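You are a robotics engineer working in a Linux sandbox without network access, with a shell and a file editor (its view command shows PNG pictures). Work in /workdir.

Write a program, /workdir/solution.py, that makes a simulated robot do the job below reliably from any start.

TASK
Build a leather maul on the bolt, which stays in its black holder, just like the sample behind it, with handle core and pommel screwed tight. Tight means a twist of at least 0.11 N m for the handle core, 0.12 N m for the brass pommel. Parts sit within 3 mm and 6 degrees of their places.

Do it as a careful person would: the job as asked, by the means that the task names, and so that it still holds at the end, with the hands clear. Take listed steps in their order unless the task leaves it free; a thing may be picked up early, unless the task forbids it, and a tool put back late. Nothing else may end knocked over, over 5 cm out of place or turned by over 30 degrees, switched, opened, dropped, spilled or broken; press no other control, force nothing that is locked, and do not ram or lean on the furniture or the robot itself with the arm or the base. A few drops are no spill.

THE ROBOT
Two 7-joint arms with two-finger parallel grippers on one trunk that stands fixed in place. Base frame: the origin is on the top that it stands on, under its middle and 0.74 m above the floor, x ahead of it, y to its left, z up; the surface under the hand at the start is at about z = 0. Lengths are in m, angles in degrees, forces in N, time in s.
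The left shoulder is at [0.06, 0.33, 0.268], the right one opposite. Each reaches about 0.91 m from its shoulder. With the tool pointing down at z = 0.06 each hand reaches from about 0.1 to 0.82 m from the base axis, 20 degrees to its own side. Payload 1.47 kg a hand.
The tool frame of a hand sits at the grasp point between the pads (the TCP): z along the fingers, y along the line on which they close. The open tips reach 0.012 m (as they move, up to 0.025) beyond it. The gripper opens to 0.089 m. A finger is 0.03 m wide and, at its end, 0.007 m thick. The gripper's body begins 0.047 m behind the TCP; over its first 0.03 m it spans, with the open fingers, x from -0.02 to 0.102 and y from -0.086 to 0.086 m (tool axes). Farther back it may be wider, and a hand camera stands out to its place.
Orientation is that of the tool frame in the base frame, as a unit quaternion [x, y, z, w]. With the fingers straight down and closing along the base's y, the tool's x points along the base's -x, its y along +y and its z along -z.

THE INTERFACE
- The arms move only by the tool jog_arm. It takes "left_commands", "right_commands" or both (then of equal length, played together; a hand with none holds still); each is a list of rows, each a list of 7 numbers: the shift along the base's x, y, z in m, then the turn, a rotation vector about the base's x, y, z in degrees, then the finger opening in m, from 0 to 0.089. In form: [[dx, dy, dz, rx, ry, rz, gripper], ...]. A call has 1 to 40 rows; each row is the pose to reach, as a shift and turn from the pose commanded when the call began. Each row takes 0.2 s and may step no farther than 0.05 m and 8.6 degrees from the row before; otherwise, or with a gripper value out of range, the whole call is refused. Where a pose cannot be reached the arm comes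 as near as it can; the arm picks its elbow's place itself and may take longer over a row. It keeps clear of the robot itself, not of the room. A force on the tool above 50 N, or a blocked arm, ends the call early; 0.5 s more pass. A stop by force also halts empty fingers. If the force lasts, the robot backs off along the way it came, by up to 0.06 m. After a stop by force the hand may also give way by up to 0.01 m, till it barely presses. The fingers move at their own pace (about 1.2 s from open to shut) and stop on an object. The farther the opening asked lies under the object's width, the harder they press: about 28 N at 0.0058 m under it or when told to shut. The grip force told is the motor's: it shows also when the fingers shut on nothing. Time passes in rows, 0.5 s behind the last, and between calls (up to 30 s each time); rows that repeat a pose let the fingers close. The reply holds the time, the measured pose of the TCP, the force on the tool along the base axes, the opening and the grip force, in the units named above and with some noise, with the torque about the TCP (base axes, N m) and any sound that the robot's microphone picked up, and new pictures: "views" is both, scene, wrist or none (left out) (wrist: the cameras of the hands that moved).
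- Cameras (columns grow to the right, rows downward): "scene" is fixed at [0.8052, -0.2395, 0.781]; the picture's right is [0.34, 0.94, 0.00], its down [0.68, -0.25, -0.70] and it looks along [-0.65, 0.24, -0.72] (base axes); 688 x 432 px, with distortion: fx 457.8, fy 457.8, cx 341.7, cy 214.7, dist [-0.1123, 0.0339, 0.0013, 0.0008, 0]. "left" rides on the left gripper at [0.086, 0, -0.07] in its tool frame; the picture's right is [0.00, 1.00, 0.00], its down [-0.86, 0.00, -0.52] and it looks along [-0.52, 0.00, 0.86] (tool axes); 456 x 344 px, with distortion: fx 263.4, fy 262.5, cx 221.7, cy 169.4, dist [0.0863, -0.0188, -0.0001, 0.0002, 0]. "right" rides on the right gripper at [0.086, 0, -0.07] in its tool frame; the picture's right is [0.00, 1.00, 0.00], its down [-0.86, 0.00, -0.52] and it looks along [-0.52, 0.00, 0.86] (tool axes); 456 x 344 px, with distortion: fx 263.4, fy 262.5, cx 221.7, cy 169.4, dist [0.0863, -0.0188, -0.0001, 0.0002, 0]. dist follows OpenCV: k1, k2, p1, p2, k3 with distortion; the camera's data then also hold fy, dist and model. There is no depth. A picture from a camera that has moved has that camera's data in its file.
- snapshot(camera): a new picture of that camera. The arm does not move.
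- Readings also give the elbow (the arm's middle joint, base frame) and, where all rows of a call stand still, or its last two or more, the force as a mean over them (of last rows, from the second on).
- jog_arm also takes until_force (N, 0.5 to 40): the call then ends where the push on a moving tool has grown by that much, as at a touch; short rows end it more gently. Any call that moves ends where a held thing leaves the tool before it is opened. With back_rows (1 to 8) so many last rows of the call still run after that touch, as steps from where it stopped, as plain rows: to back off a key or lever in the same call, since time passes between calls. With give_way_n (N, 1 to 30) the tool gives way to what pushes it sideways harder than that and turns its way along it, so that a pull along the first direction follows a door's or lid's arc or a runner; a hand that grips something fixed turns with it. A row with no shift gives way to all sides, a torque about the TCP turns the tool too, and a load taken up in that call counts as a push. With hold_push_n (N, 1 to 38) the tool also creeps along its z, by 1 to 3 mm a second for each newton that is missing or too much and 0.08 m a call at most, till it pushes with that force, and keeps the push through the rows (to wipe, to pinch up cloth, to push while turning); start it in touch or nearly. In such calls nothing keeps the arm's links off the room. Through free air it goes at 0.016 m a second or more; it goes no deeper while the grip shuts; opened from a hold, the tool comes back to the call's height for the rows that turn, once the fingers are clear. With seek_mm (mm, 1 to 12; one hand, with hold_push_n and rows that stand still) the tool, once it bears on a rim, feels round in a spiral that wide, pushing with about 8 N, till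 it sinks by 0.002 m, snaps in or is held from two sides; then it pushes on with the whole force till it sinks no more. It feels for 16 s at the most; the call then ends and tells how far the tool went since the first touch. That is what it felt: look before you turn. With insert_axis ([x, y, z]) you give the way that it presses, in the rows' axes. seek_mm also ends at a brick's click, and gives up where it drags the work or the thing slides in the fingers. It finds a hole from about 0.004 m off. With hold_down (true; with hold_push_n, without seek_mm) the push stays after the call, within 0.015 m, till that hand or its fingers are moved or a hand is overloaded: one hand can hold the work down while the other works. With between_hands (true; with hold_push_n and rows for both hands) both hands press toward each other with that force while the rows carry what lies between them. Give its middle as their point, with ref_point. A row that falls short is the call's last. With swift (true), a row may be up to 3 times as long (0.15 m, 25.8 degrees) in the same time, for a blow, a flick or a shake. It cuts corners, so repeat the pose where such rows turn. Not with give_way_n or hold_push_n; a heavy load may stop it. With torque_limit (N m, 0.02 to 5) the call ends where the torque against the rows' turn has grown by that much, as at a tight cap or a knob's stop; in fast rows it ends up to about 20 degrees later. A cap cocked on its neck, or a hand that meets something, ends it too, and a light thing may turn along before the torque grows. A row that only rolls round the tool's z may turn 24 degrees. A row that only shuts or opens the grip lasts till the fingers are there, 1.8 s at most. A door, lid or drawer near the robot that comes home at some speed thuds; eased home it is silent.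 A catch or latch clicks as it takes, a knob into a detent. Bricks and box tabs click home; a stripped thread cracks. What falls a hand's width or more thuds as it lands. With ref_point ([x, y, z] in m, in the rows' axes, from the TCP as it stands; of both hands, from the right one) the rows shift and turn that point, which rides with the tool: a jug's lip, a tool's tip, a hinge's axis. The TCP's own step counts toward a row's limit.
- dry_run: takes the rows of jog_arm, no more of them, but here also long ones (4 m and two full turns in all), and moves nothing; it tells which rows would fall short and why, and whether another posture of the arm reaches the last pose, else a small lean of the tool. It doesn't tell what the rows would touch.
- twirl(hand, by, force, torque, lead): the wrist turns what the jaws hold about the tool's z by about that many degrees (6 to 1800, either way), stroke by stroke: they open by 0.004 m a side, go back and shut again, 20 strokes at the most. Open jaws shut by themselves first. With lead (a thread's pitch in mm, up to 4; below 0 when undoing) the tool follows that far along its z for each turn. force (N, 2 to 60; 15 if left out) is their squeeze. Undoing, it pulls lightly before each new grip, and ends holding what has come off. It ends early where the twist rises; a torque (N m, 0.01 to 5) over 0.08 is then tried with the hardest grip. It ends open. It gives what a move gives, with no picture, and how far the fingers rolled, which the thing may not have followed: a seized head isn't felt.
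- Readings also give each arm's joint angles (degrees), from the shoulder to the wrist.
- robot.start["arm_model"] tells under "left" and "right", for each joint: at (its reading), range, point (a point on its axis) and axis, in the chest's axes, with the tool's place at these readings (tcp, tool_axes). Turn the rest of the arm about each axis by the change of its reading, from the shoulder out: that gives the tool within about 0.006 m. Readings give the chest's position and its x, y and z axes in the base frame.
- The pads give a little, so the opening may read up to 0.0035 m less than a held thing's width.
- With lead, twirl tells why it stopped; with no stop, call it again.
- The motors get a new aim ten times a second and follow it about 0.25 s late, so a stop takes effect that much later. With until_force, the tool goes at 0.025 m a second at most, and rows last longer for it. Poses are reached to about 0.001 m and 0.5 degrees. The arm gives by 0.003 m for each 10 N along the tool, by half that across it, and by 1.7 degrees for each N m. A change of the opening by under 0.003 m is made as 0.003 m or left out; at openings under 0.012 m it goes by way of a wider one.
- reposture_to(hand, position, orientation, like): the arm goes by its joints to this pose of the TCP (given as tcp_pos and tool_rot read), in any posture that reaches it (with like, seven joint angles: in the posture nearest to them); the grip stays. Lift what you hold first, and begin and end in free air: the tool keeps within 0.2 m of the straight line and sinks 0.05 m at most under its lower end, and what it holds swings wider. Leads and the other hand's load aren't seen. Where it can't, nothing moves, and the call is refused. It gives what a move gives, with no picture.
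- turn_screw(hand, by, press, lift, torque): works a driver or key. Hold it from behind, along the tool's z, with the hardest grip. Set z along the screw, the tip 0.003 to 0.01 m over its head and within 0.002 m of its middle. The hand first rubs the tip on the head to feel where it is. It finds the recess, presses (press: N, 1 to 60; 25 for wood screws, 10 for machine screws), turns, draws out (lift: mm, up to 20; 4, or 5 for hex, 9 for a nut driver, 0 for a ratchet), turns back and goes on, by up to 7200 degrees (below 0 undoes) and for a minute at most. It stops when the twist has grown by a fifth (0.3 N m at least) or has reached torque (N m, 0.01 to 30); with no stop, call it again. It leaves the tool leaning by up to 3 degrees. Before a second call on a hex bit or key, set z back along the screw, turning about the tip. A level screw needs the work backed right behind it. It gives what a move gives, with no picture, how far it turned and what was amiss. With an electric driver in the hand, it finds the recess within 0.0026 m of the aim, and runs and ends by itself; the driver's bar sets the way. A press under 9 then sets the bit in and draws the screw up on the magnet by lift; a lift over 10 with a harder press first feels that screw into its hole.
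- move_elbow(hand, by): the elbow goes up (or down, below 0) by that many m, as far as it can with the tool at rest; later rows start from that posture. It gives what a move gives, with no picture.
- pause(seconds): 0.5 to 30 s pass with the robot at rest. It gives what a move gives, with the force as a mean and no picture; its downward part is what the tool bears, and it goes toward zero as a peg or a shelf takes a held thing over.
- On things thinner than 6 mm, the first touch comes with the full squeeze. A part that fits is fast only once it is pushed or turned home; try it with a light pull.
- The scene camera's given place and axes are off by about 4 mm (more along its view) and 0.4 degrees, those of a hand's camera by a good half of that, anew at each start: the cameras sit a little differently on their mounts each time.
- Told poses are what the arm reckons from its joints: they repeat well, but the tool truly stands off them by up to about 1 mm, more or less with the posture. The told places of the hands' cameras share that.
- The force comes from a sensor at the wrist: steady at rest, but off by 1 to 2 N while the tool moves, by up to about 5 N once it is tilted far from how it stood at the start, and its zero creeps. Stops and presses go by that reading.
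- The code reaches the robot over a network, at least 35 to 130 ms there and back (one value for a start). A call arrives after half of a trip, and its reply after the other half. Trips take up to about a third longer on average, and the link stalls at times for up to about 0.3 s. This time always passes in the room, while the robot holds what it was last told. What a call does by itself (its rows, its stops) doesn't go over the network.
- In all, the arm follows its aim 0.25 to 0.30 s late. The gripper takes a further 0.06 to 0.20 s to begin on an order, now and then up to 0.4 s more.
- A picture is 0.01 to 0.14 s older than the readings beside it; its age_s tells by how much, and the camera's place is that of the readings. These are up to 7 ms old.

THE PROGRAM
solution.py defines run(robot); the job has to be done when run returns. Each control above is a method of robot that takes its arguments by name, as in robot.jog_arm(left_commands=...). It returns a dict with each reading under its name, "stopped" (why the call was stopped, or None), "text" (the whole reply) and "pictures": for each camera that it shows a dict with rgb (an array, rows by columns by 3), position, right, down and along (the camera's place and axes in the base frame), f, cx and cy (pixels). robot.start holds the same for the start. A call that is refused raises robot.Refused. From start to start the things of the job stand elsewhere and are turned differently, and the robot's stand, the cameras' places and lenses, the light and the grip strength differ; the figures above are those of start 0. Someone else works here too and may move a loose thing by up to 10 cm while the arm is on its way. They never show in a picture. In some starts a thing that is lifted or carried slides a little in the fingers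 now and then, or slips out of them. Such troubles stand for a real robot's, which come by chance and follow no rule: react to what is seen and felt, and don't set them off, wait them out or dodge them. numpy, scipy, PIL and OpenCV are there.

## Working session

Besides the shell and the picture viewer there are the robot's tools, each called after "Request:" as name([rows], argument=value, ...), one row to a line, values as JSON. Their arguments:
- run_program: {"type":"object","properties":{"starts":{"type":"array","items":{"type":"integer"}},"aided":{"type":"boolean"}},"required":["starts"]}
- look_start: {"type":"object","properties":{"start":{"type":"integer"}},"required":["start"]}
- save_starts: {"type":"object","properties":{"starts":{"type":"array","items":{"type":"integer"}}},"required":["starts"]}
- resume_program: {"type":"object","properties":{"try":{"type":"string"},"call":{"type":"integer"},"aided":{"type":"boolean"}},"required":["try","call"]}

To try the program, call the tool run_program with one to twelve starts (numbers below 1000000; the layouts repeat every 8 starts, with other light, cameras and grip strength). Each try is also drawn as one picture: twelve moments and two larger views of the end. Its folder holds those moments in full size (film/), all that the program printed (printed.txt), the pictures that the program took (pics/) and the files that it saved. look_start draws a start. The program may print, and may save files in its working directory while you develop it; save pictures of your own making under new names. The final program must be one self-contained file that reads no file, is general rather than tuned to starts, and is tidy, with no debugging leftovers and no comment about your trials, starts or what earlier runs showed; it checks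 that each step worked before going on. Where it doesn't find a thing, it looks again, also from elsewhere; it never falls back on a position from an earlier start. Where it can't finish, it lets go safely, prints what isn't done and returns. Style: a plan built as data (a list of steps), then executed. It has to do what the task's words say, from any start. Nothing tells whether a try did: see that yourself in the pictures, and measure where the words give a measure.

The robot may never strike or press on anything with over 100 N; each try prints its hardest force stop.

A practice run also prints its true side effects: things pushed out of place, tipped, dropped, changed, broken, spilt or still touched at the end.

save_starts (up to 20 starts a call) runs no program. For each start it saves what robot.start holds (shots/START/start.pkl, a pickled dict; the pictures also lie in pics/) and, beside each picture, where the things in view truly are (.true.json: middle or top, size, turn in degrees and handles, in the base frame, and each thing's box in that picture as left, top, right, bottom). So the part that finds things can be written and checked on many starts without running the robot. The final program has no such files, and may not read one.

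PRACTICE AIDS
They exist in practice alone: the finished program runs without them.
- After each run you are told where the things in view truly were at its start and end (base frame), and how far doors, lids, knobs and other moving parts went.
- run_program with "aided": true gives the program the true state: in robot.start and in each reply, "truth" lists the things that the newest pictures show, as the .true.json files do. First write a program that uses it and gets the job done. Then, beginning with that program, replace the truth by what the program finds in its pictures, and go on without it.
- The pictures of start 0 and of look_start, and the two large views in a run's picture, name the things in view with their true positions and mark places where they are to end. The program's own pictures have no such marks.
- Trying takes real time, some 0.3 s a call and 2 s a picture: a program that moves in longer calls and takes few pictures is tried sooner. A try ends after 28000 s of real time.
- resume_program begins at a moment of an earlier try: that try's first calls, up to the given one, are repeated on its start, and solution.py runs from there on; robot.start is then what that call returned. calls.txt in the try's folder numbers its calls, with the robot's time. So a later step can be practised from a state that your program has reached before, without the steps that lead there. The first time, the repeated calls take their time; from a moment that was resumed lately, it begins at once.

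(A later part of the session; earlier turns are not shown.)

View /workdir/runs/038_start55/film.png

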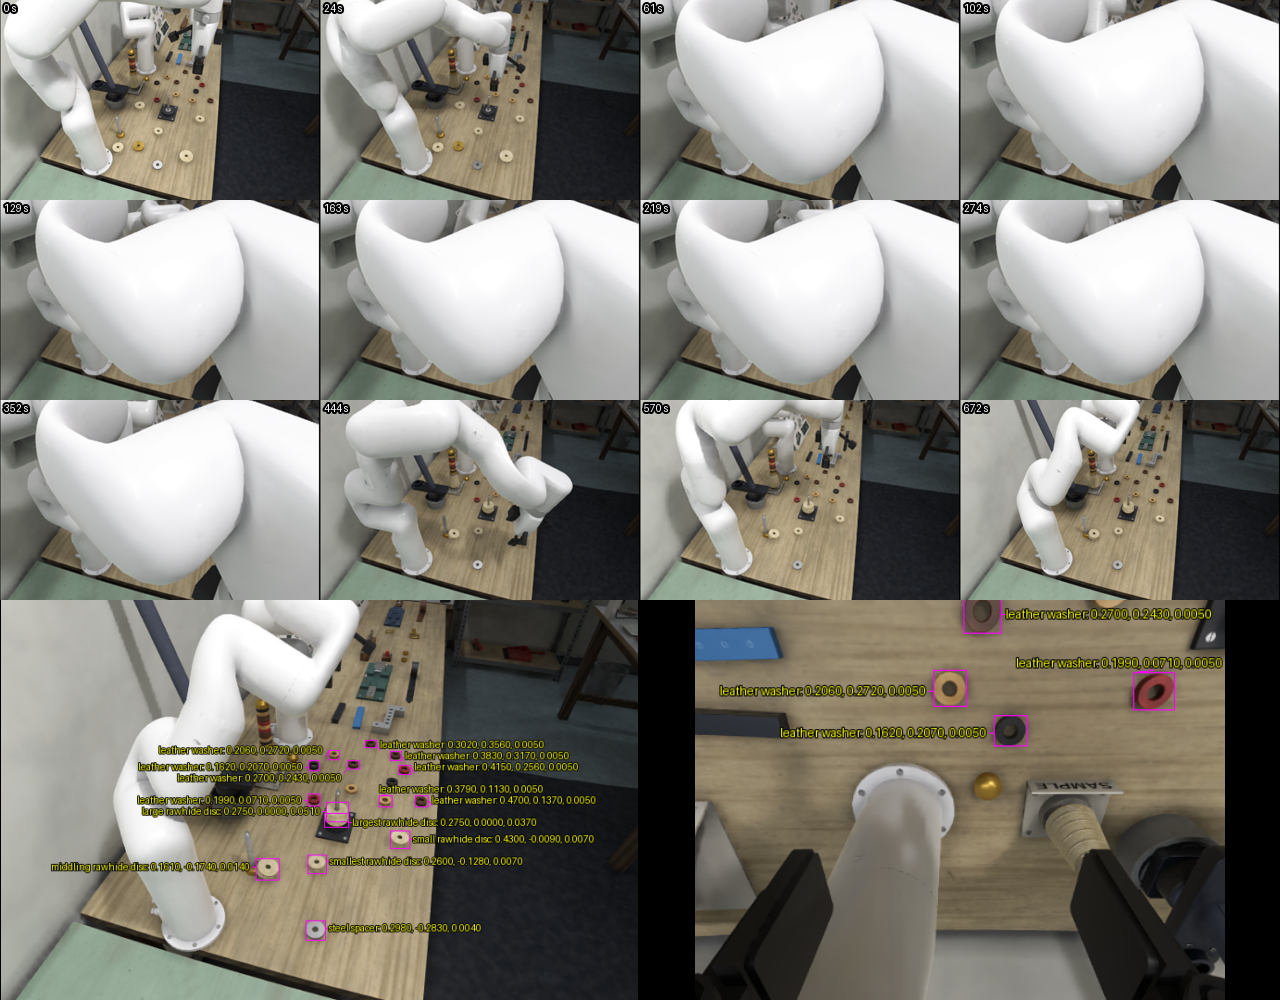

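```bash
cd /workdir && ls runs/038_start55 runs/038_start55/film && ls runs/038_start55/pics | wc -l && cut -c1-220 runs/038_start55/calls.txt | sed -n 95,245p
```

```text
runs/038_start55:
calls.txt
film
film.png
pics
printed.txt
solution.py

runs/038_start55/film:
00_0s.png
01_24s.png
02_61s.png
03_102s.png
04_129s.png
05_163s.png
06_219s.png
07_274s.png
08_352s.png
09_444s.png
10_570s.png
11_672s.png
124
95 162.6 s snapshot
96 164.0 s jog_arm
97 165.8 s reposture_to
98 167.5 s reposture_to
99 167.6 s snapshot
100 169.4 s reposture_to
101 170.7 s reposture_to
102 171.8 s reposture_to
103 173.4 s jog_arm
104 175.7 s jog_arm
105 177.1 s jog_arm
106 178.3 s jog_arm
107 179.5 s reposture_to
108 181.1 s reposture_to
109 181.2 s snapshot
110 182.4 s reposture_to
111 182.5 s snapshot
112 183.7 s jog_arm
113 185.9 s jog_arm
114 187.8 s jog_arm
115 187.9 s snapshot
116 189.3 s jog_arm
117 190.3 s reposture_to
118 191.9 s reposture_to
119 193.2 s reposture_to
120 193.2 s snapshot
121 194.3 s jog_arm
122 197.2 s jog_arm
123 200.8 s jog_arm
124 202.2 s jog_arm
125 204.0 s jog_arm
126 204.0 s snapshot
127 219.3 s jog_arm
128 220.7 s reposture_to
129 222.2 s reposture_to
130 222.2 s snapshot
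131 223.4 s reposture_to
132 223.5 s snapshot
133 224.3 s jog_arm
134 226.7 s jog_arm
135 228.1 s jog_arm
136 228.1 s snapshot
137 229.5 s jog_arm
138 230.4 s reposture_to
139 232.2 s reposture_to
140 233.6 s jog_arm
141 236.7 s jog_arm
142 238.3 s reposture_to
143 239.6 s reposture_to
144 241.5 s reposture_to
145 241.5 s snapshot
146 242.7 s reposture_to
147 242.7 s snapshot
148 244.0 s jog_arm
149 246.4 s jog_arm
150 248.3 s jog_arm
151 248.3 s snapshot
152 249.7 s jog_arm
153 250.8 s reposture_to
154 252.8 s reposture_to
155 254.2 s reposture_to
156 255.3 s reposture_to
157 257.1 s reposture_to
158 258.4 s reposture_to
159 259.7 s reposture_to
160 261.0 s reposture_to
161 262.7 s jog_arm
162 263.7 s jog_arm
163 265.1 s jog_arm
164 266.3 s jog_arm
165 267.6 s reposture_to
166 269.6 s reposture_to
167 270.8 s reposture_to
168 272.3 s reposture_to
169 272.3 s snapshot
170 274.2 s reposture_to
171 275.3 s reposture_to
172 275.4 s snapshot
173 283.4 s reposture_to
174 284.8 s reposture_to
175 284.9 s snapshot
176 292.8 s reposture_to
177 294.0 s reposture_to
178 294.0 s snapshot
179 304.4 s reposture_to
180 305.7 s reposture_to
181 305.8 s snapshot
182 316.2 s reposture_to
183 317.6 s reposture_to
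184 319.1 s reposture_to
185 320.1 s reposture_to
186 320.2 s snapshot
187 333.8 s reposture_to
188 334.9 s reposture_to
189 335.0 s snapshot
190 351.8 s reposture_to
191 353.2 s reposture_to
192 353.2 s snapshot
193 368.9 s reposture_to
194 370.8 s reposture_to
195 370.8 s snapshot
196 385.1 s reposture_to
197 387.1 s reposture_to
198 388.1 s reposture_to
199 388.2 s snapshot
200 400.3 s reposture_to
201 401.1 s reposture_to
202 401.2 s snapshot
203 415.3 s reposture_to
204 416.8 s reposture_to
205 418.3 s reposture_to
206 419.6 s reposture_to
207 421.7 s reposture_to
208 423.0 s reposture_to
209 424.8 s reposture_to
210 424.8 s snapshot
211 444.2 s reposture_to
212 446.5 s reposture_to
213 447.9 s reposture_to
214 449.5 s reposture_to
215 449.5 s snapshot
216 470.1 s reposture_to
217 472.2 s reposture_to
218 472.3 s snapshot
219 490.5 s reposture_to
220 491.5 s reposture_to
221 491.6 s snapshot
222 513.1 s reposture_to
223 514.2 s reposture_to
224 514.2 s snapshot
225 539.2 s reposture_to
226 541.4 s reposture_to
227 541.5 s snapshot
228 569.1 s reposture_to
229 570.4 s reposture_to
230 570.4 s snapshot
231 602.5 s reposture_to
232 604.3 s reposture_to
233 604.4 s snapshot
234 636.6 s reposture_to
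235 638.0 s reposture_to
236 638.0 s snapshot
237 669.3 s reposture_to
238 670.6 s reposture_to
239 671.9 s reposture_to
240 671.9 s snapshot
```

```bash
cd /workdir && sed -n 420,900p solution.py
```

```text
        tint = self.tint(colours)
        return (np.clip((-tint[..., 2] - 0.18) / 0.2, 0, 1) * np.clip((0.4 - tint[..., 0]) / 0.15, 0, 1)
                * (tint[..., 1] > -1.2) * seen)

    def grain(self):
        """How clear the edge at each pixel is, and twice its angle, as a complex number."""
        down, right = np.gradient(cv2.GaussianBlur(np.sqrt(self.rgb + 10), None, 1.2), axis=(0, 1))
        slopes = right + 1j * down
        return np.sum(slopes ** 2, axis=2) / (np.sum(np.abs(slopes) ** 2, axis=2) + 0.15 ** 2) * self.free

    def remount(self, mount):
        self.pos = self.told_pos + self.told_axes @ mount[:3]
        self.axes = self.told_axes @ Rotation.from_rotvec(mount[3:]).as_matrix()

    def mask_fingers(self, opening):
        tip, pad = tip_reach(opening), opening / 2
        free = np.ones(self.rgb.shape[:2], np.uint8)
        for side in (-1, 1):
            corners = np.array([(x, side * y, z) for x in (-0.017, 0.017) for y, z in (
                (pad - 0.002, tip + 0.002), (pad + 0.010, tip + 0.002),
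                (pad - 0.002, -0.045), (pad + 0.030, -0.045))])
            pixels = self.project(self.tcp + corners @ self.tool_axes.T)
            cv2.fillConvexPoly(free, cv2.convexHull(np.round(pixels).astype(np.int32)), 0)
        free[[0, 1, -2, -1]] = free[:, [0, 1, -2, -1]] = 0
        return free.astype(np.float32)

    def project(self, points):
        local = (points - self.pos) @ self.axes
        depth = np.maximum(local[..., 2], 1e-4)
        x, y = np.clip(local[..., 0] / depth, -1.6, 1.6), np.clip(local[..., 1] / depth, -1.6, 1.6)
        k1, k2, p1, p2, k3 = self.dist
        rr = x * x + y * y
        gain = 1 + rr * (k1 + rr * (k2 + rr * k3))
        bent = np.stack([x * gain + 2 * p1 * x * y + p2 * (rr + 2 * x * x),
                         y * gain + 2 * p2 * x * y + p1 * (rr + 2 * y * y)], axis=-1)
        return bent * self.focal + self.centre

    def at(self, pixels):
        """Colours at the pixels, and whether they are in sight."""
        grid = pixels.reshape(-1, pixels.shape[-2], 2).astype(np.float32)
        colours = cv2.remap(self.rgb, grid, None, cv2.INTER_CUBIC, borderMode=cv2.BORDER_REPLICATE)
        seen = cv2.remap(self.free, grid, None, cv2.INTER_NEAREST) > 0.5
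        return colours.reshape(pixels.shape[:-1] + (3,)), seen.reshape(pixels.shape[:-1])

    def sample(self, points):
        return self.at(self.project(points))

    def colour(self, points):
        """The median colour over the points, or None if most are hidden."""
        colours, seen = self.sample(points)
        return np.maximum(np.median(colours[seen], axis=0), 1.0) if seen.mean() > 0.25 else None


CAMERA_PLACE = np.array([0.08565, 0.0, -0.0698])
CAMERA_AXES = np.array([[0.0, -0.8555, -0.5178], [1.0, 0.0, 0.0], [0.0, -0.5178, 0.8555]])
BENCH = ((-0.10, 0.56), (-0.42, 0.43))
GRID = 0.001


def bench_grid(height, step=GRID, area=BENCH):
    x, y = np.meshgrid(np.arange(*area[0], step), np.arange(*area[1], step), indexing="ij")
    return np.stack([x, y, np.full_like(x, height)], axis=-1)


def round_about(count):
    angles = (np.arange(count) + 0.5) * 2 * np.pi / count
    return np.column_stack([np.cos(angles), np.sin(angles), np.zeros(count)])


def circles(foot, radii, height, count=32):
    return foot + height * UP + np.multiply.outer(radii, round_about(count))


def around(up, count):
    """Directions all round an axis."""
    aside = unit(np.cross(UP, up)) if abs(up[2]) < 0.999 else unit(np.cross(up, [1.0, 0.0, 0.0]))
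    return round_about(count)[:, :2] @ [np.cross(aside, up), aside]


def rim_edge(middle, up, radius, outward):
    """An edge is its points, the way outward at each of them, and the way along it."""
    return np.array([middle + outward * radius, outward, np.cross(outward, up)])


def side_edges(view, foot, up, radii, heights):
    aside = unit(np.cross(foot - view.pos, up))
    outward = np.repeat([aside, -aside], len(heights), axis=0)
    points = foot + np.tile(heights, 2)[:, None] * up + np.resize(radii, len(outward))[:, None] * outward
    return np.array([points, outward, np.broadcast_to(up, outward.shape)])


def outline(view, shape, foot, up=UP):
    """The edges that a part shows to the camera."""
    (foot_r, _), (top_r, height) = shape.profile[0], shape.profile[-1]
    rim, sight = around(up, 48), unit(foot + up * height / 2 - view.pos)
    aside, from_below = unit(np.cross(sight, up)), sight @ up
    hole = shape.bore or BOLT_RADIUS
    edges = [rim_edge(foot, up, hole, rim[::2])] if from_below > 0.3 else []
    if len(shape.profile) > 2:
        skin = np.vstack([foot + around(up, 96) * r + up * z for r, z in shape.profile])
        outward, rays = round_about(48)[:, :2] @ [aside, np.cross(aside, sight)], skin - view.pos
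        edges.append([skin[np.argmax(rays / (rays @ sight)[:, None] @ outward.T, axis=0)], outward,
                      np.cross(outward, sight)])
        return np.hstack(edges + [rim_edge(foot, up, foot_r, rim[(rim @ sight < 0) & (from_below > 0.3)])])
    wall = unit(rim * height + up * (foot_r - top_r))
    near = dot(wall, unit(view.pos - foot - rim * foot_r)) > 0.15
    top = near | (from_below < -0.1)
    if shape.rod:
        rod_r, rod_top = shape.rod
        top &= (np.abs(rim @ aside) * top_r > rod_r + 0.002) | (rim @ sight < 0)
        edges.append(side_edges(view, foot, up, rod_r, np.linspace(height + 0.02, rod_top - 0.008, 16)))
    elif from_below < -0.3:
        edges.append(rim_edge(foot + up * height, up, hole, rim[::2]))
    if abs(from_below) < 0.4:
        share = np.linspace(0.2, 0.8, 4)
        edges.append(side_edges(view, foot, up, foot_r + share * (top_r - foot_r), share * height))
    return np.hstack(edges + [rim_edge(foot, up, foot_r, rim[near | (from_below > 0.1)]),
                              rim_edge(foot + up * height, up, top_r, rim[top])])


def edge_offsets(view, edges, reach):
    """How far (pixels) the picture's edges lie from the given ones, along which normals, how clear."""
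    points, outward, along = edges
    pixels = view.project(points)
    along = unit(view.project(points + 1e-4 * along) - pixels)
    normals = along[:, ::-1] * [1, -1]
    normals *= np.sign(dot(normals, view.project(points + 1e-4 * outward) - pixels) + 1e-12)[:, None]
    steps = np.arange(-reach - 1, reach + 1.01, 0.25)
    lines = pixels[:, None] + steps[:, None] * normals[:, None]
    colours, seen = view.at(lines + np.multiply.outer([-0.7, 0, 0.7], along)[:, :, None])
    colours = np.sqrt(np.maximum(colours.mean(axis=0), 0) + 10)
    slope = np.linalg.norm(colours[:, 6:] - colours[:, :-6], axis=2)
    steps = steps[3:-3]
    best = np.argmax((slope * np.exp(-0.5 * (steps / (1.2 * reach)) ** 2))[:, 1:-1], axis=1) + 1
    before, peak, after = (slope[np.arange(len(best)), best + i] for i in (-1, 0, 1))
    curve = np.minimum(before - 2 * peak + after, -1e-6)
    offsets = steps[best] + 0.25 * np.clip(0.5 * (before - after) / curve, -1.5, 1.5)
    return offsets, normals, peak ** 2 / (peak ** 2 + 0.6 ** 2), seen.all(axis=(0, 2))


@dataclass
class Fit:
    foot: np.ndarray
    up: np.ndarray
    score: float
    seen: float


def fit_outline(views, edges_of, foot, reaches=(3, 2, 1.5, 1.5), ways=np.eye(3)[:2], up=UP, spins=np.eye(3)[:0]):
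    """Shift edges_of(view, foot, up) along `ways` and turn them about `spins` till they lie on the pictures' edges."""
    foot, lever = np.array(foot, float), 0.02
    for reach in reaches:
        rows, offsets, weights, in_sight = [], [], [], []
        for view in views:
            points, outward, _ = edges = edges_of(view, foot, up)
            offset, normals, clear, seen = edge_offsets(view, edges, reach)
            pixels = view.project(points)
            motions = (*ways, *(np.cross(spin, points - foot) / lever for spin in spins), outward)
            rows.append(np.column_stack([dot(view.project(points + 1e-4 * motion) - pixels, normals) * 10
                                         for motion in motions]))
            offsets.append(offset)
            weights.append(clear * seen)
            in_sight.append(seen)
        rows, offsets, weights, in_sight = map(np.concatenate, (rows, offsets, weights, in_sight))
        damping = np.diag([0.02] * (len(motions) - 1) + [0.5])
        step = np.zeros(len(motions))
        for spread in (reach, reach / 2, 0.5, 0.4):
            weighted = rows.T * (weights / (1 + ((offsets - rows @ step) / spread) ** 2))
            step = np.linalg.solve(weighted @ rows + damping, weighted @ offsets)
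        foot = foot + step[:len(ways)] @ ways / 1000
        up = Rotation.from_rotvec(step[len(ways):-1] @ spins / 1000 / lever).apply(up)
    misfit = offsets - rows[:, :-1] @ step[:-1]
    score = np.sum(weights * np.exp(-0.5 * (misfit / 0.7) ** 2)) / max(in_sight.sum(), 1)
    return Fit(foot, up, score, in_sight.mean())


def fit_shape(views, shape, foot, up=UP, **options):
    """The place of a part that rests on the bench, and where it points if it lies on its side."""
    spins = np.eye(3)[2:] if abs(up[2]) < 0.9 else np.eye(3)[:0]
    return fit_outline(views, lambda view, *pose: outline(view, shape, *pose), foot, up=up, spins=spins, **options)


def round_things(view, area=BENCH):
    """Places (x, y) on the bench where the picture shows something round, and its radius."""
    grid = bench_grid(0.010, area=area)
    top_view, seen = view.sample(grid)
    seen &= np.linalg.norm(grid - view.pos, axis=2) < 2.4 * view.pos[2]
    top_view = cv2.GaussianBlur(np.sqrt(np.maximum(top_view, 0) + 10), None, 1.0)
    dx, dy = np.gradient(top_view, axis=(0, 1))
    power = np.sum(dx * dx + dy * dy, axis=2) + 0.15 ** 2
    even = (np.sum(dx * dx - dy * dy, axis=2) / power * seen).astype(np.float32)
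    odd = (np.sum(2 * dx * dy, axis=2) / power * seen).astype(np.float32)
    radii = np.array([16, 19, 21, 23, 25, 27])
    x, y = np.mgrid[-31:32, -31:32]
    responses = []
    for radius in radii:
        band = np.exp(-0.5 * (np.hypot(x, y) - radius) ** 2)
        kernel = band / band.sum() * np.exp(2j * np.arctan2(y, x))
        responses.append(cv2.filter2D(even, -1, kernel.real) + cv2.filter2D(odd, -1, kernel.imag))
    best = np.max(responses, axis=0)
    peaks = (best == maximum_filter(best, 21)) & (best > 0.45) & seen
    return zip(grid[peaks][:, :2], radii[np.argmax(responses, axis=0)[peaks]] * GRID)



def brass_things(view, area=BENCH):
    """Places (x, y) on the bench where the picture shows a patch of brass."""
    grid = bench_grid(0.008, 0.002, area)
    near = np.linalg.norm(grid - view.pos, axis=2) < 2.4 * view.pos[2]
    share = cv2.GaussianBlur((view.brass(grid) * near).astype(np.float32), None, 5.0)
    return grid[(share == maximum_filter(share, 21)) & (share > 0.35)][:, :2]


def tint_misfit(tint, material):
    usual, spread = TINTS[material]
    return np.linalg.norm((tint - usual) / spread)


def tint_on_bench(view, foot):
    """The tint of what lies at `foot`; None where the bench doesn't show round it."""
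    top = view.colour(circles(foot, [0.0095, 0.0115, 0.0135], 0.010))
    colours, seen = view.sample(circles(foot, [0.036, 0.044, 0.052], 0.0))
    bench = view.tint(colours[seen])
    bench = bench[np.hypot(bench[:, 0], bench[:, 2]) < 0.1]
    if top is None or len(bench) < max(0.35 * seen.sum(), 12):
        return None
    return view.tint(top) - [0, np.median(bench[:, 1]), 0]


@dataclass(eq=False)
class Sighting:
    view: View
    name: str
    foot: np.ndarray
    score: float


def bare(view, foot):
    """Whether the picture shows nothing but bench at the place, from steeply enough to look into a bore."""
    colours, seen = view.sample(circles(foot, [0.002, 0.006, 0.011], 0.010))
    tint, steep = view.tint(colours.mean(axis=1)), np.linalg.norm(foot - view.pos) < 1.5 * view.pos[2]
    return steep and seen.all() and np.abs(tint[:, ::2]).max() < 0.035 and np.ptp(tint[:, 1]) < 0.2


def domed(view, foot):
    """Whether brass shows in the middle, as on the pommel, and not the core's steel rod."""
    return view.brass(circles(foot, [0.002, 0.004], 0.016)).mean() > 0.35


def identify(view, place, names, reaches=(3, 2, 1.5, 1.5)):
    """Which of the named parts lies at the place, if any."""
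    tint = tint_on_bench(view, np.append(place, 0.0))
    best, fits = None, {}
    for name in names if tint is not None else ():
        shape = SHAPES[name]
        misfit = tint_misfit(tint, shape.material)
        if misfit > 4.5:
            continue
        if shape.profile not in fits:
            fits[shape.profile] = fit_shape([view], shape, [*place, 0.0], reaches=reaches)
        fit = fits[shape.profile]
        if not shape.bore and domed(view, fit.foot) != (name == POMMEL):
            continue
        score = fit.score - 0.03 * misfit
        if fit.seen > 0.6 and fit.score > 0.45 and (best is None or score > best.score):
            best = Sighting(view, name, fit.foot, score)
    return best


def fallen_poses(shape):
    """The ways that a part may lie, other than upright: the height of its foot, and its axis."""
    cos, sin = np.cos(shape.slope), np.sin(shape.slope)
    poses = [(shape.profile[0][0] * cos, way * cos - UP * sin) for way in round_about(48)]
    return poses + [(shape.height, -UP)] if shape.flips else poses


def fallen_guesses(view, shape, fixtures):
    """The feet and axes at which a fallen part's edges would best run along the picture's."""
    grain, places = view.grain(), bench_grid(0.0, 0.003)
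    places = places[view.sample(places + 0.015 * UP)[1] & (np.linalg.norm(places - view.pos, axis=2) < 0.55)]
    places = places[pillar_gaps(places, np.zeros(len(places)), fixtures).min(axis=1) > 0]
    tiles = (places // 0.08) @ [100, 1, 0]
    guesses = []
    for tile in np.unique(tiles):
        middle = places[tiles == tile].mean(axis=0)
        shifts = places[tiles == tile] - middle
        for height, up in fallen_poses(shape):
            points, _, along = outline(view, shape, middle + height * UP, up)[:, ::3]
            along = unit(view.project(points + 1e-4 * along) - view.project(points)) @ [1, 1j]
            pixels = np.round(view.project(points + shifts[:, None])).astype(int)
            column, row = np.clip(pixels, 0, np.array(grain.shape[::-1]) - 1).T
            scores = -np.real(np.conj(along ** 2) @ grain[row, column]) / len(points)
            guesses.append((scores.max(), middle + shifts[np.argmax(scores)] + height * UP, up))
    return [guess[1:] for guess in sorted(guesses, key=lambda guess: -guess[0])[:60]]


def sight_fallen(view, name, fixtures):
    """Where, clear of the fixtures, the picture may show the named part on its side or upside down."""
    fits = [fit_shape([view], SHAPES[name], foot, up, reaches=(4, 3, 2, 1.5))
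            for foot, up in fallen_guesses(view, SHAPES[name], fixtures)]
    fits = sorted((fit for fit in fits if fit.seen > 0.7 and fit.score > 0.45), key=lambda fit: -fit.score)
    return [Part(name, fit.foot, fit.up) for fit in fits[:12]]


def sight_parts(view, area=BENCH):
    """All parts that the picture shows within the area."""
    found = []
    for place in brass_things(view, area):
        behind_rod = place + 0.007 * unit(place - view.pos[:2])
        found += [identify(view, place, (CORE, POMMEL, PLATE), (6, 4, 3, 2, 1.5)),
                  identify(view, behind_rod, (CORE,), (6, 4, 3, 2, 1.5))]
    for place, radius in round_things(view, area):
        names = [name for name, shape in SHAPES.items()
                 if shape.bore and abs(shape.profile[-1][0] - radius) < 0.0035]
        found.append(identify(view, place, names))
    kept = []
    for sighting in sorted(filter(None, found), key=lambda s: -s.score):
        if all(np.linalg.norm(sighting.foot - other.foot) > 0.025 for other in kept):
            kept.append(sighting)
    return kept


@dataclass(eq=False)
class Part:
    name: str
    foot: np.ndarray
    up: np.ndarray = field(default_factory=UP.copy)
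    sightings: list = field(default_factory=list)

    @property
    def shape(self):
        return SHAPES[self.name]

    @property
    def fallen(self):
        return self.up[2] < 0.9

    def near(self, place):
        """Whether it takes up the room of a part that stands or lies at the place."""
        return np.hypot(*(self.foot - place)[:2]) < 0.025

    def fit(self, views, **options):
        return fit_shape(views, self.shape, self.foot, self.up, **options)

    @property
    def weight(self):
        return sum(s.score for s in self.sightings if s.name == self.name)

    def add(self, sighting):
        self.sightings.append(sighting)
        self.foot = sighting.foot
        self.name = max(SHAPES, key=lambda name: sum(s.score for s in self.sightings if s.name == name))


def merge(sightings):
    """The parts that the sightings add up to."""
    parts = []
    for sighting in sorted(sightings, key=lambda s: -s.score):
        part = next((p for p in parts if p.near(sighting.foot)), None)
        if part is None:
            part = Part(sighting.name, sighting.foot)
            parts.append(part)
        part.add(sighting)
        part.foot = np.median([s.foot for s in part.sightings], axis=0)
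    return parts


def slide_between(before, after, shape, foot):
    """By how many pixels a held part, its foot given in the tool frame, has slid between two pictures."""
    pixels = before.project(outline(before, shape, before.tcp + before.tool_axes @ foot)[0])
    mask = cv2.fillConvexPoly(np.zeros_like(before.free), cv2.convexHull(np.round(pixels).astype(np.int32)), 1)
    mask = cv2.dilate(mask, np.ones((7, 7))) > 0
    first, second = before.grain()[mask], after.grain()
    return abs(max(range(-25, 26), key=lambda rows: np.vdot(first, np.roll(second, rows, axis=0)[mask]).real))


def face_match(view, top, shape):
    """How well the picture shows the top face of such a part at that place on the rod."""
    rim, radius = round_about(48), shape.profile[-1][0]
    toward = unit((view.pos - top) * [1, 1, 0])
    near, beside_rod = rim @ toward > 0, np.abs(rim @ np.cross(toward, UP)) * radius > 0.010
    scores = []
    for middle in top + np.vstack([0 * UP, 0.0006 * round_about(6), 0.0012 * round_about(12)]):
        edges = np.hstack([rim_edge(middle, UP, radius, rim[near | beside_rod]),
                           rim_edge(middle, UP, shape.bore or shape.rod[0], rim[near])])
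        offsets, _, clear, seen = edge_offsets(view, edges, 1.5)
        scores.append(np.mean(clear * seen * np.exp(-0.5 * (offsets / 0.7) ** 2)))
    colours, _ = view.sample(top + np.multiply.outer([0.0105, 0.012, 0.0135], rim[near]))
    return max(scores) - 0.04 * tint_misfit(view.tint(np.median(colours, axis=(0, 1))), shape.material)


def find_holder(views):
    """Where the pictures show the bolt's bright head in the middle of a black boss, or None."""
    area, step = ((0.10, 0.42), (-0.20, 0.20)), 0.002
    grid = bench_grid(SEAT, step, area)
    x, y = np.mgrid[-16:17, -16:17] * step
    head, boss = np.hypot(x, y) < 0.010, np.abs(np.hypot(x, y) - 0.024) < 0.007
    total = np.zeros(grid.shape[:2])
    for view in views:
        colours, seen = view.sample(grid)
        dark = ((view.tint(colours)[..., 1] < -0.45) & seen).astype(np.float32)
        light = seen - dark
        total += cv2.filter2D(dark, -1, boss / boss.sum()) ** 4 * cv2.filter2D(light, -1, head / head.sum())
    total = cv2.GaussianBlur(total, None, 1.5)
    return grid.reshape(-1, 3)[np.argmax(total)] * [1, 1, 0] if total.max() > 0.3 else None


def bolt_outline(view, top, up):
    return np.hstack([side_edges(view, top, up, BOLT_RADIUS, np.linspace(-0.060, -0.006, 16)),
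                      rim_edge(top, up, BOLT_FLAT, round_about(24))])


def find_bolt(views, guess):
    """The middle of the bolt's top."""
    starts = [guess + [x, y, 0] for x in (-0.004, 0, 0.004) for y in (-0.004, 0, 0.004)]
    fits = [fit_outline(views, bolt_outline, [*start[:2], BOLT_TOP], (5, 3, 2)) for start in starts]
    return fit_outline(views, bolt_outline, max(fits, key=lambda f: f.score).foot, ways=np.eye(3))


def calibrate(marks):
    """The camera's mount that brings marks, each a list of (view, place seen), to agree."""
    seen = [(i, view, view.project(place)) for i, mark in enumerate(marks) for view, place in mark]
    first = np.array([np.mean([place for _, place in mark], axis=0) for mark in marks])
    views = {id(view): view for _, view, _ in seen}.values()
    spread = np.repeat([0.002, np.radians(0.25)], 3)
    play = np.where(first[:, 2:] > 0.05, 0.003, [0.01, 0.01, 0.0003])

    def misfit(x):
        for view in views:
            view.remount(x[:6] * spread)
        places = first + x[6:].reshape(-1, 3) * play
        pixels = np.concatenate([view.project(places[i]) - pixel for i, view, pixel in seen]) / 0.5
        return np.concatenate([x, pixels / (1 + (pixels / 2) ** 2) ** 0.25])

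    best = least_squares(misfit, np.zeros(6 + first.size), max_nfev=12).x
    misfit(best)
    return best[:6] * spread


def front_of(view, feet, radius, heights):
    """Points on the side of upright cylinders that faces the camera: (..., height, 3, 3)."""
    toward = unit((view.pos - feet) * [1, 1, 0])[..., None, None, :]
    aside = np.cross(UP, toward)
    angle = np.radians([-30.0, 0.0, 30.0])[:, None]
    return (feet[..., None, None, :] + np.asarray(heights)[:, None, None] * UP
            + radius * (np.cos(angle) * toward + np.sin(angle) * aside))


def find_maul(view, area, height):
    """The foot of a finished maul's grip, found by the brass below and above it; or None."""
    length = BANDS * BAND
    brass = [-0.010, -0.0065, -0.003, length + 0.003, length + 0.006, length + 0.009]
    other = [-0.020, -0.017, 0.003, 0.007, length - 0.007, length - 0.003]
    feet = bench_grid(height, 0.003, area).reshape(-1, 3)
    share = view.brass(front_of(view, feet, 0.017, brass + other).reshape(-1, 36, 3))
    scores = (np.minimum(share[:, :9].mean(axis=1), share[:, 9:18].mean(axis=1))
              + share[:, :18].mean(axis=1) - share[:, 18:].mean(axis=1)) / 2
    return feet[scores > scores.max() - 0.05].mean(axis=0) if scores.max() > 0.6 else None


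def grip_outline(view, foot, up):
    return side_edges(view, foot, up, 0.016, np.linspace(0.005, BANDS * BAND - 0.005, 16))


def read_grip(view, foot):
    """The washers of a grip, from its foot up, read where each band shows the most even colour."""
    heights = (np.arange(BANDS)[:, None] + np.linspace(0.1, 0.9, 7)) * BAND
    toward = unit((view.pos - foot) * [1, 1, 0])
    feet = foot + np.array([nearer * toward + higher * UP for nearer in np.linspace(-0.008, 0.008, 9)
                            for higher in np.linspace(-0.003, 0.003, 7)])
    tints = view.tint(view.sample(front_of(view, feet, 0.016, heights.ravel()))[0])
    tints = tints.reshape(len(feet), *heights.shape, -1, 3)
    tints = np.median(tints[np.argmin(tints.var(axis=2).sum(axis=(1, 2, 3))), :, 2:-2], axis=(1, 2))
    return [min(WASHERS, key=lambda name: np.linalg.norm((tint - EDGE_TINTS[WASHERS[name].material])
                                                         * [1, 0.3, 0.3])) for tint in tints]


# --------------------------------------------------------------------------------------------
# Moving
# --------------------------------------------------------------------------------------------
```

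```bash
cd /workdir && ls runs/038_start55/pics | grep png | tr '\n' ' '; cat runs/038_start55/printed.txt
```

```text
000_left.png 000_right.png 000_scene.png 009_right.png 011_right.png 014_right.png 017_right.png 019_right.png 022_right.png 024_right.png 035_left.png 041_left.png 045_left.png 047_left.png 050_left.png 052_left.png 056_left.png 058_left.png 063_left.png 068_left.png 076_left.png 081_left.png 083_left.png 088_left.png 094_left.png 101_left.png 108_left.png 110_left.png 115_left.png 119_left.png 131_left.png 133_left.png 137_left.png 143_left.png 150_left.png 155_left.png 157_left.png 161_left.png 171_left.png 173_left.png 178_left.png 197_left.png 201_left.png 204_left.png 208_left.png 211_left.png 217_left.png 221_left.png 225_left.png 229_left.png 233_left.png 237_left.png 246_right.png 252_right.png 256_right.png 259_right.png 263_right.png 267_right.png 271_right.png 275_right.png 279_right.png 284_right.png the 54 mm rawhide disc has slid in the fingers; trying again
the left arm was stopped (left hand): the held thing left the tool; the commanded pose is now the measured one; trying again
the handle core has slipped out of the fingers; trying again
the left arm was stopped (left hand): the force on the tool passed its limit at 57 N (the readings are from after the stop); the commanded pose is now the measured one; trying again
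the 50 mm rawhide disc, or something near it, is not where it was; trying again
Stopped because no 50 mm rawhide disc was found. Not done: put on the 50 mm rawhide disc; put on the 46 mm rawhide disc; put on the 42 mm rawhide disc; put on the steel spacer; screw on the handle core; tighten the handle core; put on washer 1; put on washer 2; put on washer 3; put on washer 4; put on washer 5; put on washer 6; put on washer 7; put on washer 8; put on washer 9; put on washer 10; put on washer 11; screw on the brass pommel; tighten the brass pommel; compare the maul with the sample.
```

```bash
cd /workdir && sed -n 900,1340p solution.py
```

```text
class Mishap(Failed):
    """Something went wrong that a fresh look and another try may mend."""


class Blocked(Mishap):
    """The way that the hand chose is barred, so another try has to take another one."""


def rolls(degrees, count):
    """Rows that turn a hand clockwise about the vertical."""
    return np.outer(np.linspace(0, degrees, count + 1)[1:], [0, 0, 0, 0, 0, -1])


class Rig:
    """The robot's readings and its basic moves."""

    def __init__(self, robot):
        self.robot = robot
        self.state = dict(robot.start)
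        self.opening = dict.fromkeys(HANDS, FULL_OPENING)
        self.mount = {hand: np.zeros(6) for hand in HANDS}
        self.wood = dict.fromkeys(HANDS)
        self.strays = {hand: [] for hand in HANDS}
        self.aim = {hand: (self.pos(hand), self.axes(hand)) for hand in HANDS}

    def call(self, control, **arguments):
        try:
            reply = getattr(self.robot, control)(**arguments)
        except self.robot.Refused as refusal:
            raise Blocked(f"{control} was refused: {refusal}") from refusal
        self.state.update(reply)
        return reply["stopped"]

    def read(self, hand, name):
        return np.array(self.state[f"{hand}_{name}"], float)

    def pos(self, hand):
        return self.read(hand, "tcp_pos")

    def axes(self, hand):
        return Rotation.from_quat(self.read(hand, "tool_rot")).as_matrix()

    def joints(self, hand):
        return self.read(hand, "joint angles")

    def gap(self, hand):
        return float(self.read(hand, "finger_gap"))

    def look(self, hand):
        """A picture, placed so that it agrees with the hand's own reckoning of where it is."""
        self.call("snapshot", camera=hand)
        picture = self.state["pictures"][hand]
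        self.strays[hand].append(picture["position"] - self.pos(hand) - self.axes(hand) @ CAMERA_PLACE)
        view = View(picture, self.gap(hand), self.mount[hand], self.wood[hand], np.mean(self.strays[hand], axis=0))
        self.wood[hand] = view.wood
        return view

    def jog(self, hand, steps, **options):
        """Rows of a shift and a turn; tells why the call stopped early, or None."""
        rows = [[*map(float, step), float(self.opening[hand])] for step in steps]
        stopped = self.call("jog_arm", **{f"{hand}_commands": rows}, **options)
        (pos, axes), shift = self.aim[hand], np.array(rows[-1][:3])
        self.aim[hand] = (pos + shift, Rotation.from_rotvec(rows[-1][3:6], degrees=True).as_matrix() @ axes)
        if stopped and "row's line" in stopped:
            self.aim[hand] = (pos + unit(shift) * (unit(shift) @ (self.pos(hand) - pos)), axes)
        elif stopped or "hold_push_n" in options or np.linalg.norm(pos + shift - self.pos(hand)) > 0.004:
            self.aim[hand] = (self.pos(hand), self.axes(hand))
        return stopped

    def move(self, hand, pos, axes=None, pace=0.02, **options):
        """Go straight to a pose, by `pace` metres a row at most."""
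        turning = np.zeros(3)
        if axes is not None:
            turning = Rotation.from_matrix(axes @ self.aim[hand][1].T).as_rotvec(degrees=True)
        shift = pos - self.aim[hand][0]
        count = int(np.clip(np.ceil(max(np.linalg.norm(shift) / pace, np.linalg.norm(turning) / 5)), 1, 40))
        return self.jog(hand, np.linspace(0, np.append(shift, turning), count + 1)[1:], **options)

    def rise(self, hand, height):
        return self.move(hand, self.aim[hand][0] + height * UP)

    def set_fingers(self, hand, opening):
        if abs(opening - self.opening[hand]) > 1e-6:
            self.opening[hand] = opening
            self.jog(hand, np.zeros((2, 6)))

    def twirl(self, hand, degrees, torque):
        """Turn what the fingers hold clockwise along its thread, up to that twist; tells how far."""
        self.call("twirl", hand=hand, by=degrees, torque=torque, force=40, lead=np.sign(degrees) * PITCH * 1000)
        self.opening[hand] = round(self.gap(hand), 4)
        self.aim[hand] = (self.pos(hand), self.axes(hand))
        return abs(float(self.state["fingers rolled"]))

    def twist(self, hand, middle, degrees=0.0):
        """Swing the hand clockwise round the vertical through `middle`; tells its twist on that when at rest."""
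        arm = self.aim[hand][0] - middle
        self.jog(hand, [[*(turn("z", -angle) @ arm - arm), 0, 0, -angle] for angle in (degrees / 2, *[degrees] * 4)])
        lever = self.pos(hand) - middle
        return (self.read(hand, "ft_torque") + np.cross(lever, self.read(hand, "wrist_force")))[2]

    def follow(self, hand, path):
        """Go through the postures, in steps short enough to keep the arm on their line."""
        posture = self.joints(hand)
        for goal in path:
            count = int(np.ceil(np.max(np.abs(goal - posture) / [40, 40, 40, 40, 40, 40, 100])))
            for joints in np.linspace(posture, goal, count + 1)[1:]:
                pos, axes = forward(hand, joints)
                stopped = self.call("reposture_to", hand=hand, position=pos[0].tolist(), like=joints.tolist(),
                                    orientation=Rotation.from_matrix(axes[0]).as_quat().tolist())
                self.aim[hand] = (self.pos(hand), self.axes(hand)) if stopped else (pos[0], axes[0])
                if stopped:
                    raise Blocked(f"the {hand} arm was {stopped}")
            posture = goal


# --------------------------------------------------------------------------------------------
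# Choosing postures
# --------------------------------------------------------------------------------------------

YAWS = np.arange(-180.0, 180.0, 5.0)
SWINGS = np.array([0.0, -15.0, 15.0, -30.0, 30.0, -45.0, 45.0])
# The hand's tilt, and where across the pads the part is pinched, in the order of preference.
GRIPS = [(tilt, share) for share in (0.5, 0.75, 0.25) for tilt in (0, -10, 10, -20, 20, -30, 30, -40, 40, 50, 60)]
RIGHTING_TILTS = (-30, -20, -40, -10, 0, 40, 50, 60)
SLANTS = np.vstack([0 * UP, 0.2 * round_about(6), 0.5 * round_about(8)])
LEAST_CLEARANCE, GOOD_CLEARANCE = 0.001, 0.010
TIP_HEIGHT = 0.002
CORE_HOLD = 0.085
PLAY, SQUEEZE = 0.012, 0.008


def stand_pillars(place):
    x, y = place[:2]
    return [(x + dx, y + dy, 0.030, 0.008) for dx in (-0.018, 0.018) for dy in (-0.028, 0.028)] + [
        (x, y, 0.031, SEAT)]


def part_pillars(shape, foot, up=UP):
    lean = np.hypot(*up[:2])
    pieces = [(shape.radius, shape.height)] + ([(shape.rod[0], CORE_TOP)] if shape.rod else [])
    return [(x, y, radius, max(z, foot[2]) + radius * lean) for radius, length in pieces
            for x, y, z in foot + np.outer(np.linspace(length, 0, 1 + int(length * lean / 0.008)), up)]


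def width_of(shape):
    return 2 * (shape.rod[0] if shape.rod else shape.radius)


def hold_offset(shape, tilt, share):
    """Where the foot of an upright part lies in the tool frame, held with that grip."""
    tip, lean = tip_reach(width_of(shape)), np.radians(max(abs(tilt), 0.1))
    down, side = tool_axes(0.0, tilt).T @ -UP, np.copysign(1.0, tilt)
    if shape.rod:
        return np.array([0.03 * (share - 0.5), 0.0, tip - 0.014]) + CORE_HOLD * down
    depth = min(0.65 * shape.height, 0.008) - TIP_HEIGHT
    inward = share * min(depth / np.tan(lean), 0.03 * np.cos(lean)) - (1 - share) * depth * np.tan(lean)
    return [-0.015 * side, 0.0, tip] + TIP_HEIGHT * down + inward * side * np.cross([0.0, 1.0, 0.0], down)


def fallen_offset(part, yaw, tilt):
    """Where the foot of a fallen part lies in the tool frame, pinched near the ends of the pads."""
    shape, axes = part.shape, tool_axes(yaw, float(tilt))
    pinch = part.foot + part.up * (0.045 if shape.rod else 0.002 if shape.slope > 0 else shape.height / 2)
    pinch[2] = max(pinch[2], TIP_HEIGHT + np.abs(axes[2]) @ [0.015, 0.0, 0.008])
    return np.array([0.0, 0.0, tip_reach(width_of(shape)) - 0.008]) + (part.foot - pinch) @ axes


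def standing_tilt(up):
    """The hand's tilt at which a part stands upright whose axis in the tool frame is `up`."""
    return round(np.degrees(np.arctan2(up[0], -up[2])))


def release_tilts(shape, standing):
    """Tilts of the hand at which a part may be let go: to stand, to tip onto its foot, or else to lie on its side."""
    leans = [0] if shape.rod else [0, 20, 40] + [90 + np.degrees(shape.slope)] * (abs(standing) > 115)
    tilts = [standing - np.copysign(lean, standing) for lean in leans if lean <= abs(standing)]
    return [tilt for tilt in tilts if -42 <= tilt <= 70]


@dataclass
class Hold:
    """A part in a hand: its foot and its upward axis in the tool frame."""
    hand: str
    name: str
    foot: np.ndarray
    up: np.ndarray
    seen: View = None   # the hand's picture of it as the fingers closed, as long as it sits like that

    @property
    def shape(self):
        return SHAPES[self.name]

    @property
    def true(self):
        """Whether the part hangs upright and straight below the hand, where the fingers took it."""
        return abs(standing_tilt(self.up)) < 3 and abs(self.foot[0]) < 0.002 and self.seen is not None

    def foot_height(self, tilt):
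        """How high its foot is when it, or else a finger, comes down on the bench with the hand at that tilt."""
        vertical = tool_axes(0.0, float(tilt))[2]
        rise = np.clip(vertical @ self.up, -1, 1)
        corners = np.array([(x, 0.0, tip_reach(width_of(self.shape))) for x in (-0.015, 0.015)])
        return max(0.001 - np.min((corners - self.foot) @ vertical),
                   *(r * np.sqrt(1 - rise ** 2) - z * rise for r, z in self.shape.profile))

    def spheres(self):
        shape = self.shape
        radius = shape.height / 2
        aside = np.cross(self.up, [0.0, 1.0, 0.0])
        rim = round_about(10) @ np.array([aside, np.cross(self.up, aside), self.up]) * (shape.radius - 0.6 * radius)
        spheres = [np.column_stack([self.foot + self.up * radius + rim, np.full(10, radius)])]
        if shape.rod:
            spheres.append(beads(self.foot + self.up * 0.02, self.foot + self.up * 0.12, 0.008, 0.012))
        return np.vstack(spheres)


@dataclass
class Reach:
    """A hand's way to a place: its pose there, and its postures there, just above and high up."""
    hand: str
    tilt: float
    yaw: float
    offset: np.ndarray
    pos: np.ndarray
    postures: np.ndarray
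    clearance: float
    cost: float

    @property
    def axes(self):
        return tool_axes(self.yaw, float(self.tilt))

    def back(self, height):
        """The step back along the fingers that rises by that much."""
        return self.axes[:, 2] * height / self.axes[2, 2]


def best_reach(space, now, shunned, place, offset, tilt, lifts, tool_spheres, yaws=YAWS, enough=0.02):
    """The best way, unlike the shunned ones, to bring the tool's point `offset` down to `place`; or None."""
    yaw, swing, flipped = (a.ravel() for a in np.meshgrid(yaws, SWINGS, [False, True]))
    axes = tool_axes(yaw, np.full(len(yaw), float(tilt)))
    pos = place - axes @ offset
    low = axes[:, None, :, 2] * lifts[0] / axes[:, None, 2:, 2]
    rise = (UP + SLANTS) * (lifts[1] - lifts[0])
    shifts = np.hstack([0 * low, low / 2, low, low + rise / 2, low + rise])
    postures = inverse(space.hand, pos[:, None] + shifts, axes[:, None], swing[:, None], flipped[:, None])
    usable = in_range(postures) & (np.abs(postures - postures[:, 2:3]).max(axis=2) < 35)
    for other in shunned:
        if other.hand == space.hand and np.linalg.norm(pos - other.pos, axis=1).min() < 0.015:
            usable[(other.tilt == tilt) & (np.abs(wrap(yaw - other.yaw)) < 15)] = False
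            usable[np.abs(postures[:, 0] - other.postures[0])[:, :6].max(axis=1) < 8] = False
    effort = np.abs(postures[:, 2] - now) @ [0.2, 0.3, 0.2, 0.1, 0.1, 0.1, 0.08] + np.abs(swing)

    def cost_of(i, clearance):
        return effort[i] + 300 * np.maximum(0.0, 1 - clearance / enough) ** 2

    choices = np.flatnonzero(usable[:, :3].all(axis=1))
    lowest = space.clearance(postures[choices, 0], tool_spheres, bench=False)
    hopes = np.where(lowest < LEAST_CLEARANCE, np.inf, cost_of(choices, lowest))
    best, limit = None, np.inf
    for hope, i in sorted(zip(hopes, choices)):
        if hope >= limit:
            break
        gaps = np.zeros(shifts.shape[1])
        gaps[usable[i]] = space.clearance(postures[i, usable[i]], tool_spheres, bench=False)
        ways = np.minimum(gaps[3:].reshape(2, -1).min(axis=0), min(*gaps[:3], enough))
        way = np.argmax(ways > ways.max() - 0.0005)
        if ways[way] >= LEAST_CLEARANCE and cost_of(i, ways[way]) < limit:
            limit = cost_of(i, ways[way])
            best = Reach(space.hand, tilt, yaw[i], offset, pos[i], postures[i, [0, 2, 3 + len(SLANTS) + way]],
                         ways[way], limit)
    return best


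# --------------------------------------------------------------------------------------------
# The job
# --------------------------------------------------------------------------------------------

LOOKOUTS = ((0.44, 0.20, 0.27), (0.28, 0.17, 0.24), (0.20, -0.20, 0.26))   # y to the hand's own side
SEARCH_POSTS = [(x, y, 0.26) for x in (0.19, 0.33, 0.48) for y in (-0.27, -0.09, 0.09, 0.27)]
UNSEEN_BENCH = [(0.23, 0.0, 0.5, 0.14)]
UNSEEN_SAMPLE = [(0.03, y, 0.065, 0.27) for y in (-0.135, 0.135)]
BEHIND_HOLDER = ((-0.08, 0.20), (-0.30, 0.30))
FREE_BENCH = ((0.15, 0.405), (-0.22, 0.225))
HOVER, ASTRIDE_ROD = 0.045, 0.020
MOST_SLIDE, WIDE_SEARCH = 2, (6, 4, 2, 1.5)   # pixels
CLEAR_LEAD = 0.04
TRIES = 10
THREAD_ENTRY = {CORE: 0.004, POMMEL: 0.003}   # how deep a part slips over its thread before that bites
SEATED_TWIST = 0.08
AIMED_SPARE, LEAST_SPARE = 0.09, 0.03   # twist beyond what is needed
FEWEST_TURNS, MOST_TURNS = 2.5, 6.0
# Grips for tightening: tilt, share of the pads, yaws, and how far the hand bears down against a cone's lift.
TOP_GRIP, SIDE_GRIP = (0, 0.5, YAWS, 0.0), (80, 0.7, np.arange(125.0, 240.0, 5.0), 0.004)


class Job:
    """What is known of the bench and of the maul so far, and the steps that work on them."""

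    def __init__(self, robot):
        self.rig = Rig(robot)
        self.rng = np.random.default_rng(0)
        self.parts, self.built, self.washers = [], [], []
        self.bolt, self.sample, self.hold = {}, None, None
        self.surveyed = False
        self.course, self.shunned, self.mishaps = None, [], 0

    # What stands in the way

    def stack_top(self):
        return SEAT + sum(SHAPES[name].height for name in self.built)

    def rod_top(self):
        return CORE_FOOT + CORE_TOP if CORE in self.built else BOLT_TOP

    def fixtures(self):
        pillars = [] if self.surveyed else list(UNSEEN_BENCH)
        if self.sample is None:
            pillars += UNSEEN_SAMPLE
        else:
            x, y = self.sample[:2]
            pillars += stand_pillars(self.sample) + [(x, y, 0.030, 0.07), (x, y, 0.024, 0.11), (x, y, 0.018, 0.25)]
            pillars += [(x + 0.040, y + along, 0.007, 0.032) for along in np.linspace(-0.045, 0.045, 10)]
        if self.bolt:
            foot = np.mean(list(self.bolt.values()), axis=0) * [1, 1, 0] + SEAT * UP
            pillars += stand_pillars(foot) + [(*foot[:2], 0.007, self.rod_top())]
            for name in self.built:
                pillars.append(part_pillars(SHAPES[name], foot)[0])
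                foot = foot + SHAPES[name].height * UP
        return pillars

    def pillars(self, but=()):
        return self.fixtures() + [pillar for part in self.parts if part not in but
                                  for pillar in part_pillars(part.shape, part.foot, part.up)]

    def hidden(self, view, foot):
        """Whether something tall stands between the camera and the foot."""
        pillars = self.pillars(but=[part for part in self.parts if part.near(foot)]) + TRUNK_PILLARS
        tall = np.array([pillar for pillar in pillars if pillar[3] > 0.022 and pillar not in UNSEEN_BENCH])
        line = np.linspace(foot + 0.01 * UP, view.pos, 60)
        return pillar_gaps(line, np.full(len(line), 0.002), tall).min() < 0

    # Going about

    def tool_spheres(self, hand):
        spheres = hand_spheres(self.rig.gap(hand))
        return np.vstack([spheres, self.hold.spheres()]) if self.hold and self.hold.hand == hand else spheres

    def go(self, hand, goal):
        space, start = Space(hand, self.rig.joints(other_hand(hand)), self.pillars()), self.rig.joints(hand)
        path = find_path(space, start, goal, self.tool_spheres(hand), self.rng, direct=not self.shunned)
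        if path is None:
            raise Blocked(f"no free way was found for the {hand} arm")
        self.rig.follow(hand, path)

    def parked(self, hand):
        return np.linalg.norm(self.rig.pos(hand) - forward(hand, PARKED)[0][0]) < 0.01

    def travel(self, reach):
        """Take a hand to the top of its way down, with the other arm out of the way."""
        self.course = reach
        if not self.parked(other_hand(reach.hand)):
            self.go(other_hand(reach.hand), PARKED)
        self.go(reach.hand, reach.postures[2])

    def back_out(self, reach):
        """Take a hand up again the way that it came down."""
        self.rig.move(reach.hand, forward(reach.hand, reach.postures[1])[0][0], reach.axes, pace=0.012)
        self.rig.follow(reach.hand, reach.postures[2:])

    def reach(self, hand, place, offset, tilt, lifts, tool_spheres, but=(), roll=None, **options):
        """The best way to the place, with the wrist near `roll` if that is given; or None."""
        space, now = Space(hand, PARKED, self.pillars(but)), self.rig.joints(hand)
        now[6] = now[6] if roll is None else roll
        return best_reach(space, now, self.shunned, np.array(place), offset, tilt, lifts, tool_spheres, **options)

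    def look_from(self, hand, place, yaw=0.0, tilt=0.0):
        """A picture with the tool at the place, or None if it can't go there."""
        reach = self.reach(hand, place, np.zeros(3), tilt, (0.0, 0.0), self.tool_spheres(hand),
                           yaws=[yaw], enough=0.03)
        if reach is None:
            return None
        self.travel(reach)
        return self.rig.look(hand)

    # Finding things

    def survey(self):
        sightings = [sighting for hand in HANDS for sighting in self.survey_with(hand)]
        self.parts = [part for part in merge(sightings) if part.weight > 0.55]
        self.surveyed = True

    def survey_with(self, hand):
        """Find the bolt and the parts, and true up the hand's camera on them; each new try looks from elsewhere."""
        side = np.array([1.0, -MIRROR[hand][1], 1.0])
        aside = 0.04 * round_about(5)[self.mishaps % 5] * bool(self.mishaps)
        views = [view for place in LOOKOUTS if (view := self.look_from(hand, place * side + aside))]
        if self.sample is None:
            self.read_sample(hand, views)
        holder = find_holder(views)
        if holder is None:
            raise Mishap("the holder was not seen")
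        close = [view for yaw in (80.0, 0.0, -80.0)
                 if (view := self.look_from(hand, holder + [0.02, 0.0, 0.20] + aside / 2, yaw))]
        sightings = [s for view in views + close for s in sight_parts(view) if not self.hidden(view, s.foot)]
        rings = [[s for s in part.sightings if s.name == part.name] for part in merge(sightings)
                 if part.shape.bore]
        marks = [[(s.view, s.foot) for s in seen] for seen in rings if len(seen) > 1]
        self.rig.mount[hand] = calibrate(marks)
        top = find_bolt(close, holder).foot
        tips = [(view, fit_outline([view], bolt_outline, top).foot) for view in close]
        marks = [[(s.view, fit_shape([s.view], SHAPES[s.name], s.foot, reaches=(4, 2, 1.5)).foot) for s in seen]
                 for seen in rings if len(seen) > 1]
        self.rig.mount[hand] = calibrate(marks + [tips])
        bolt = find_bolt(close, holder)
        if bolt.score < 0.45:
            raise Mishap("the bolt was not seen")
        self.bolt[hand] = bolt.foot
        for s in sightings:
            s.view.remount(self.rig.mount[hand])
            s.foot = fit_shape([s.view], SHAPES[s.name], s.foot, reaches=(4, 2, 1.5)).foot
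        return sightings

    def read_sample(self, hand, earlier):
        for y in (0.13, -0.13, 0.0, 0.22, -0.22):
            view = self.look_from(hand, (0.24, y, 0.27), tilt=-25.0)
            foot = view and find_maul(view, BEHIND_HOLDER, SAMPLE_GRIP_FOOT)
            if foot is not None:
                self.sample = fit_outline([view, *earlier], grip_outline, foot, (5, 3, 2, 1.5)).foot
                self.washers = read_grip(view, foot)
                return
        raise Mishap("the sample was not seen")

    def refresh(self, view, place, span=0.13):
        """Bring what is known of the parts near a place up to date with a picture."""
        area = [(max(middle - span, low), min(middle + span, high)) for middle, (low, high) in zip(place, BENCH)]
        seen = [s for s in sight_parts(view, area) if not self.hidden(view, s.foot)]
        for part in list(self.parts):
            match = next((s for s in seen if np.linalg.norm(s.foot - part.foot) < 0.008), None)
            if part.fallen:
```

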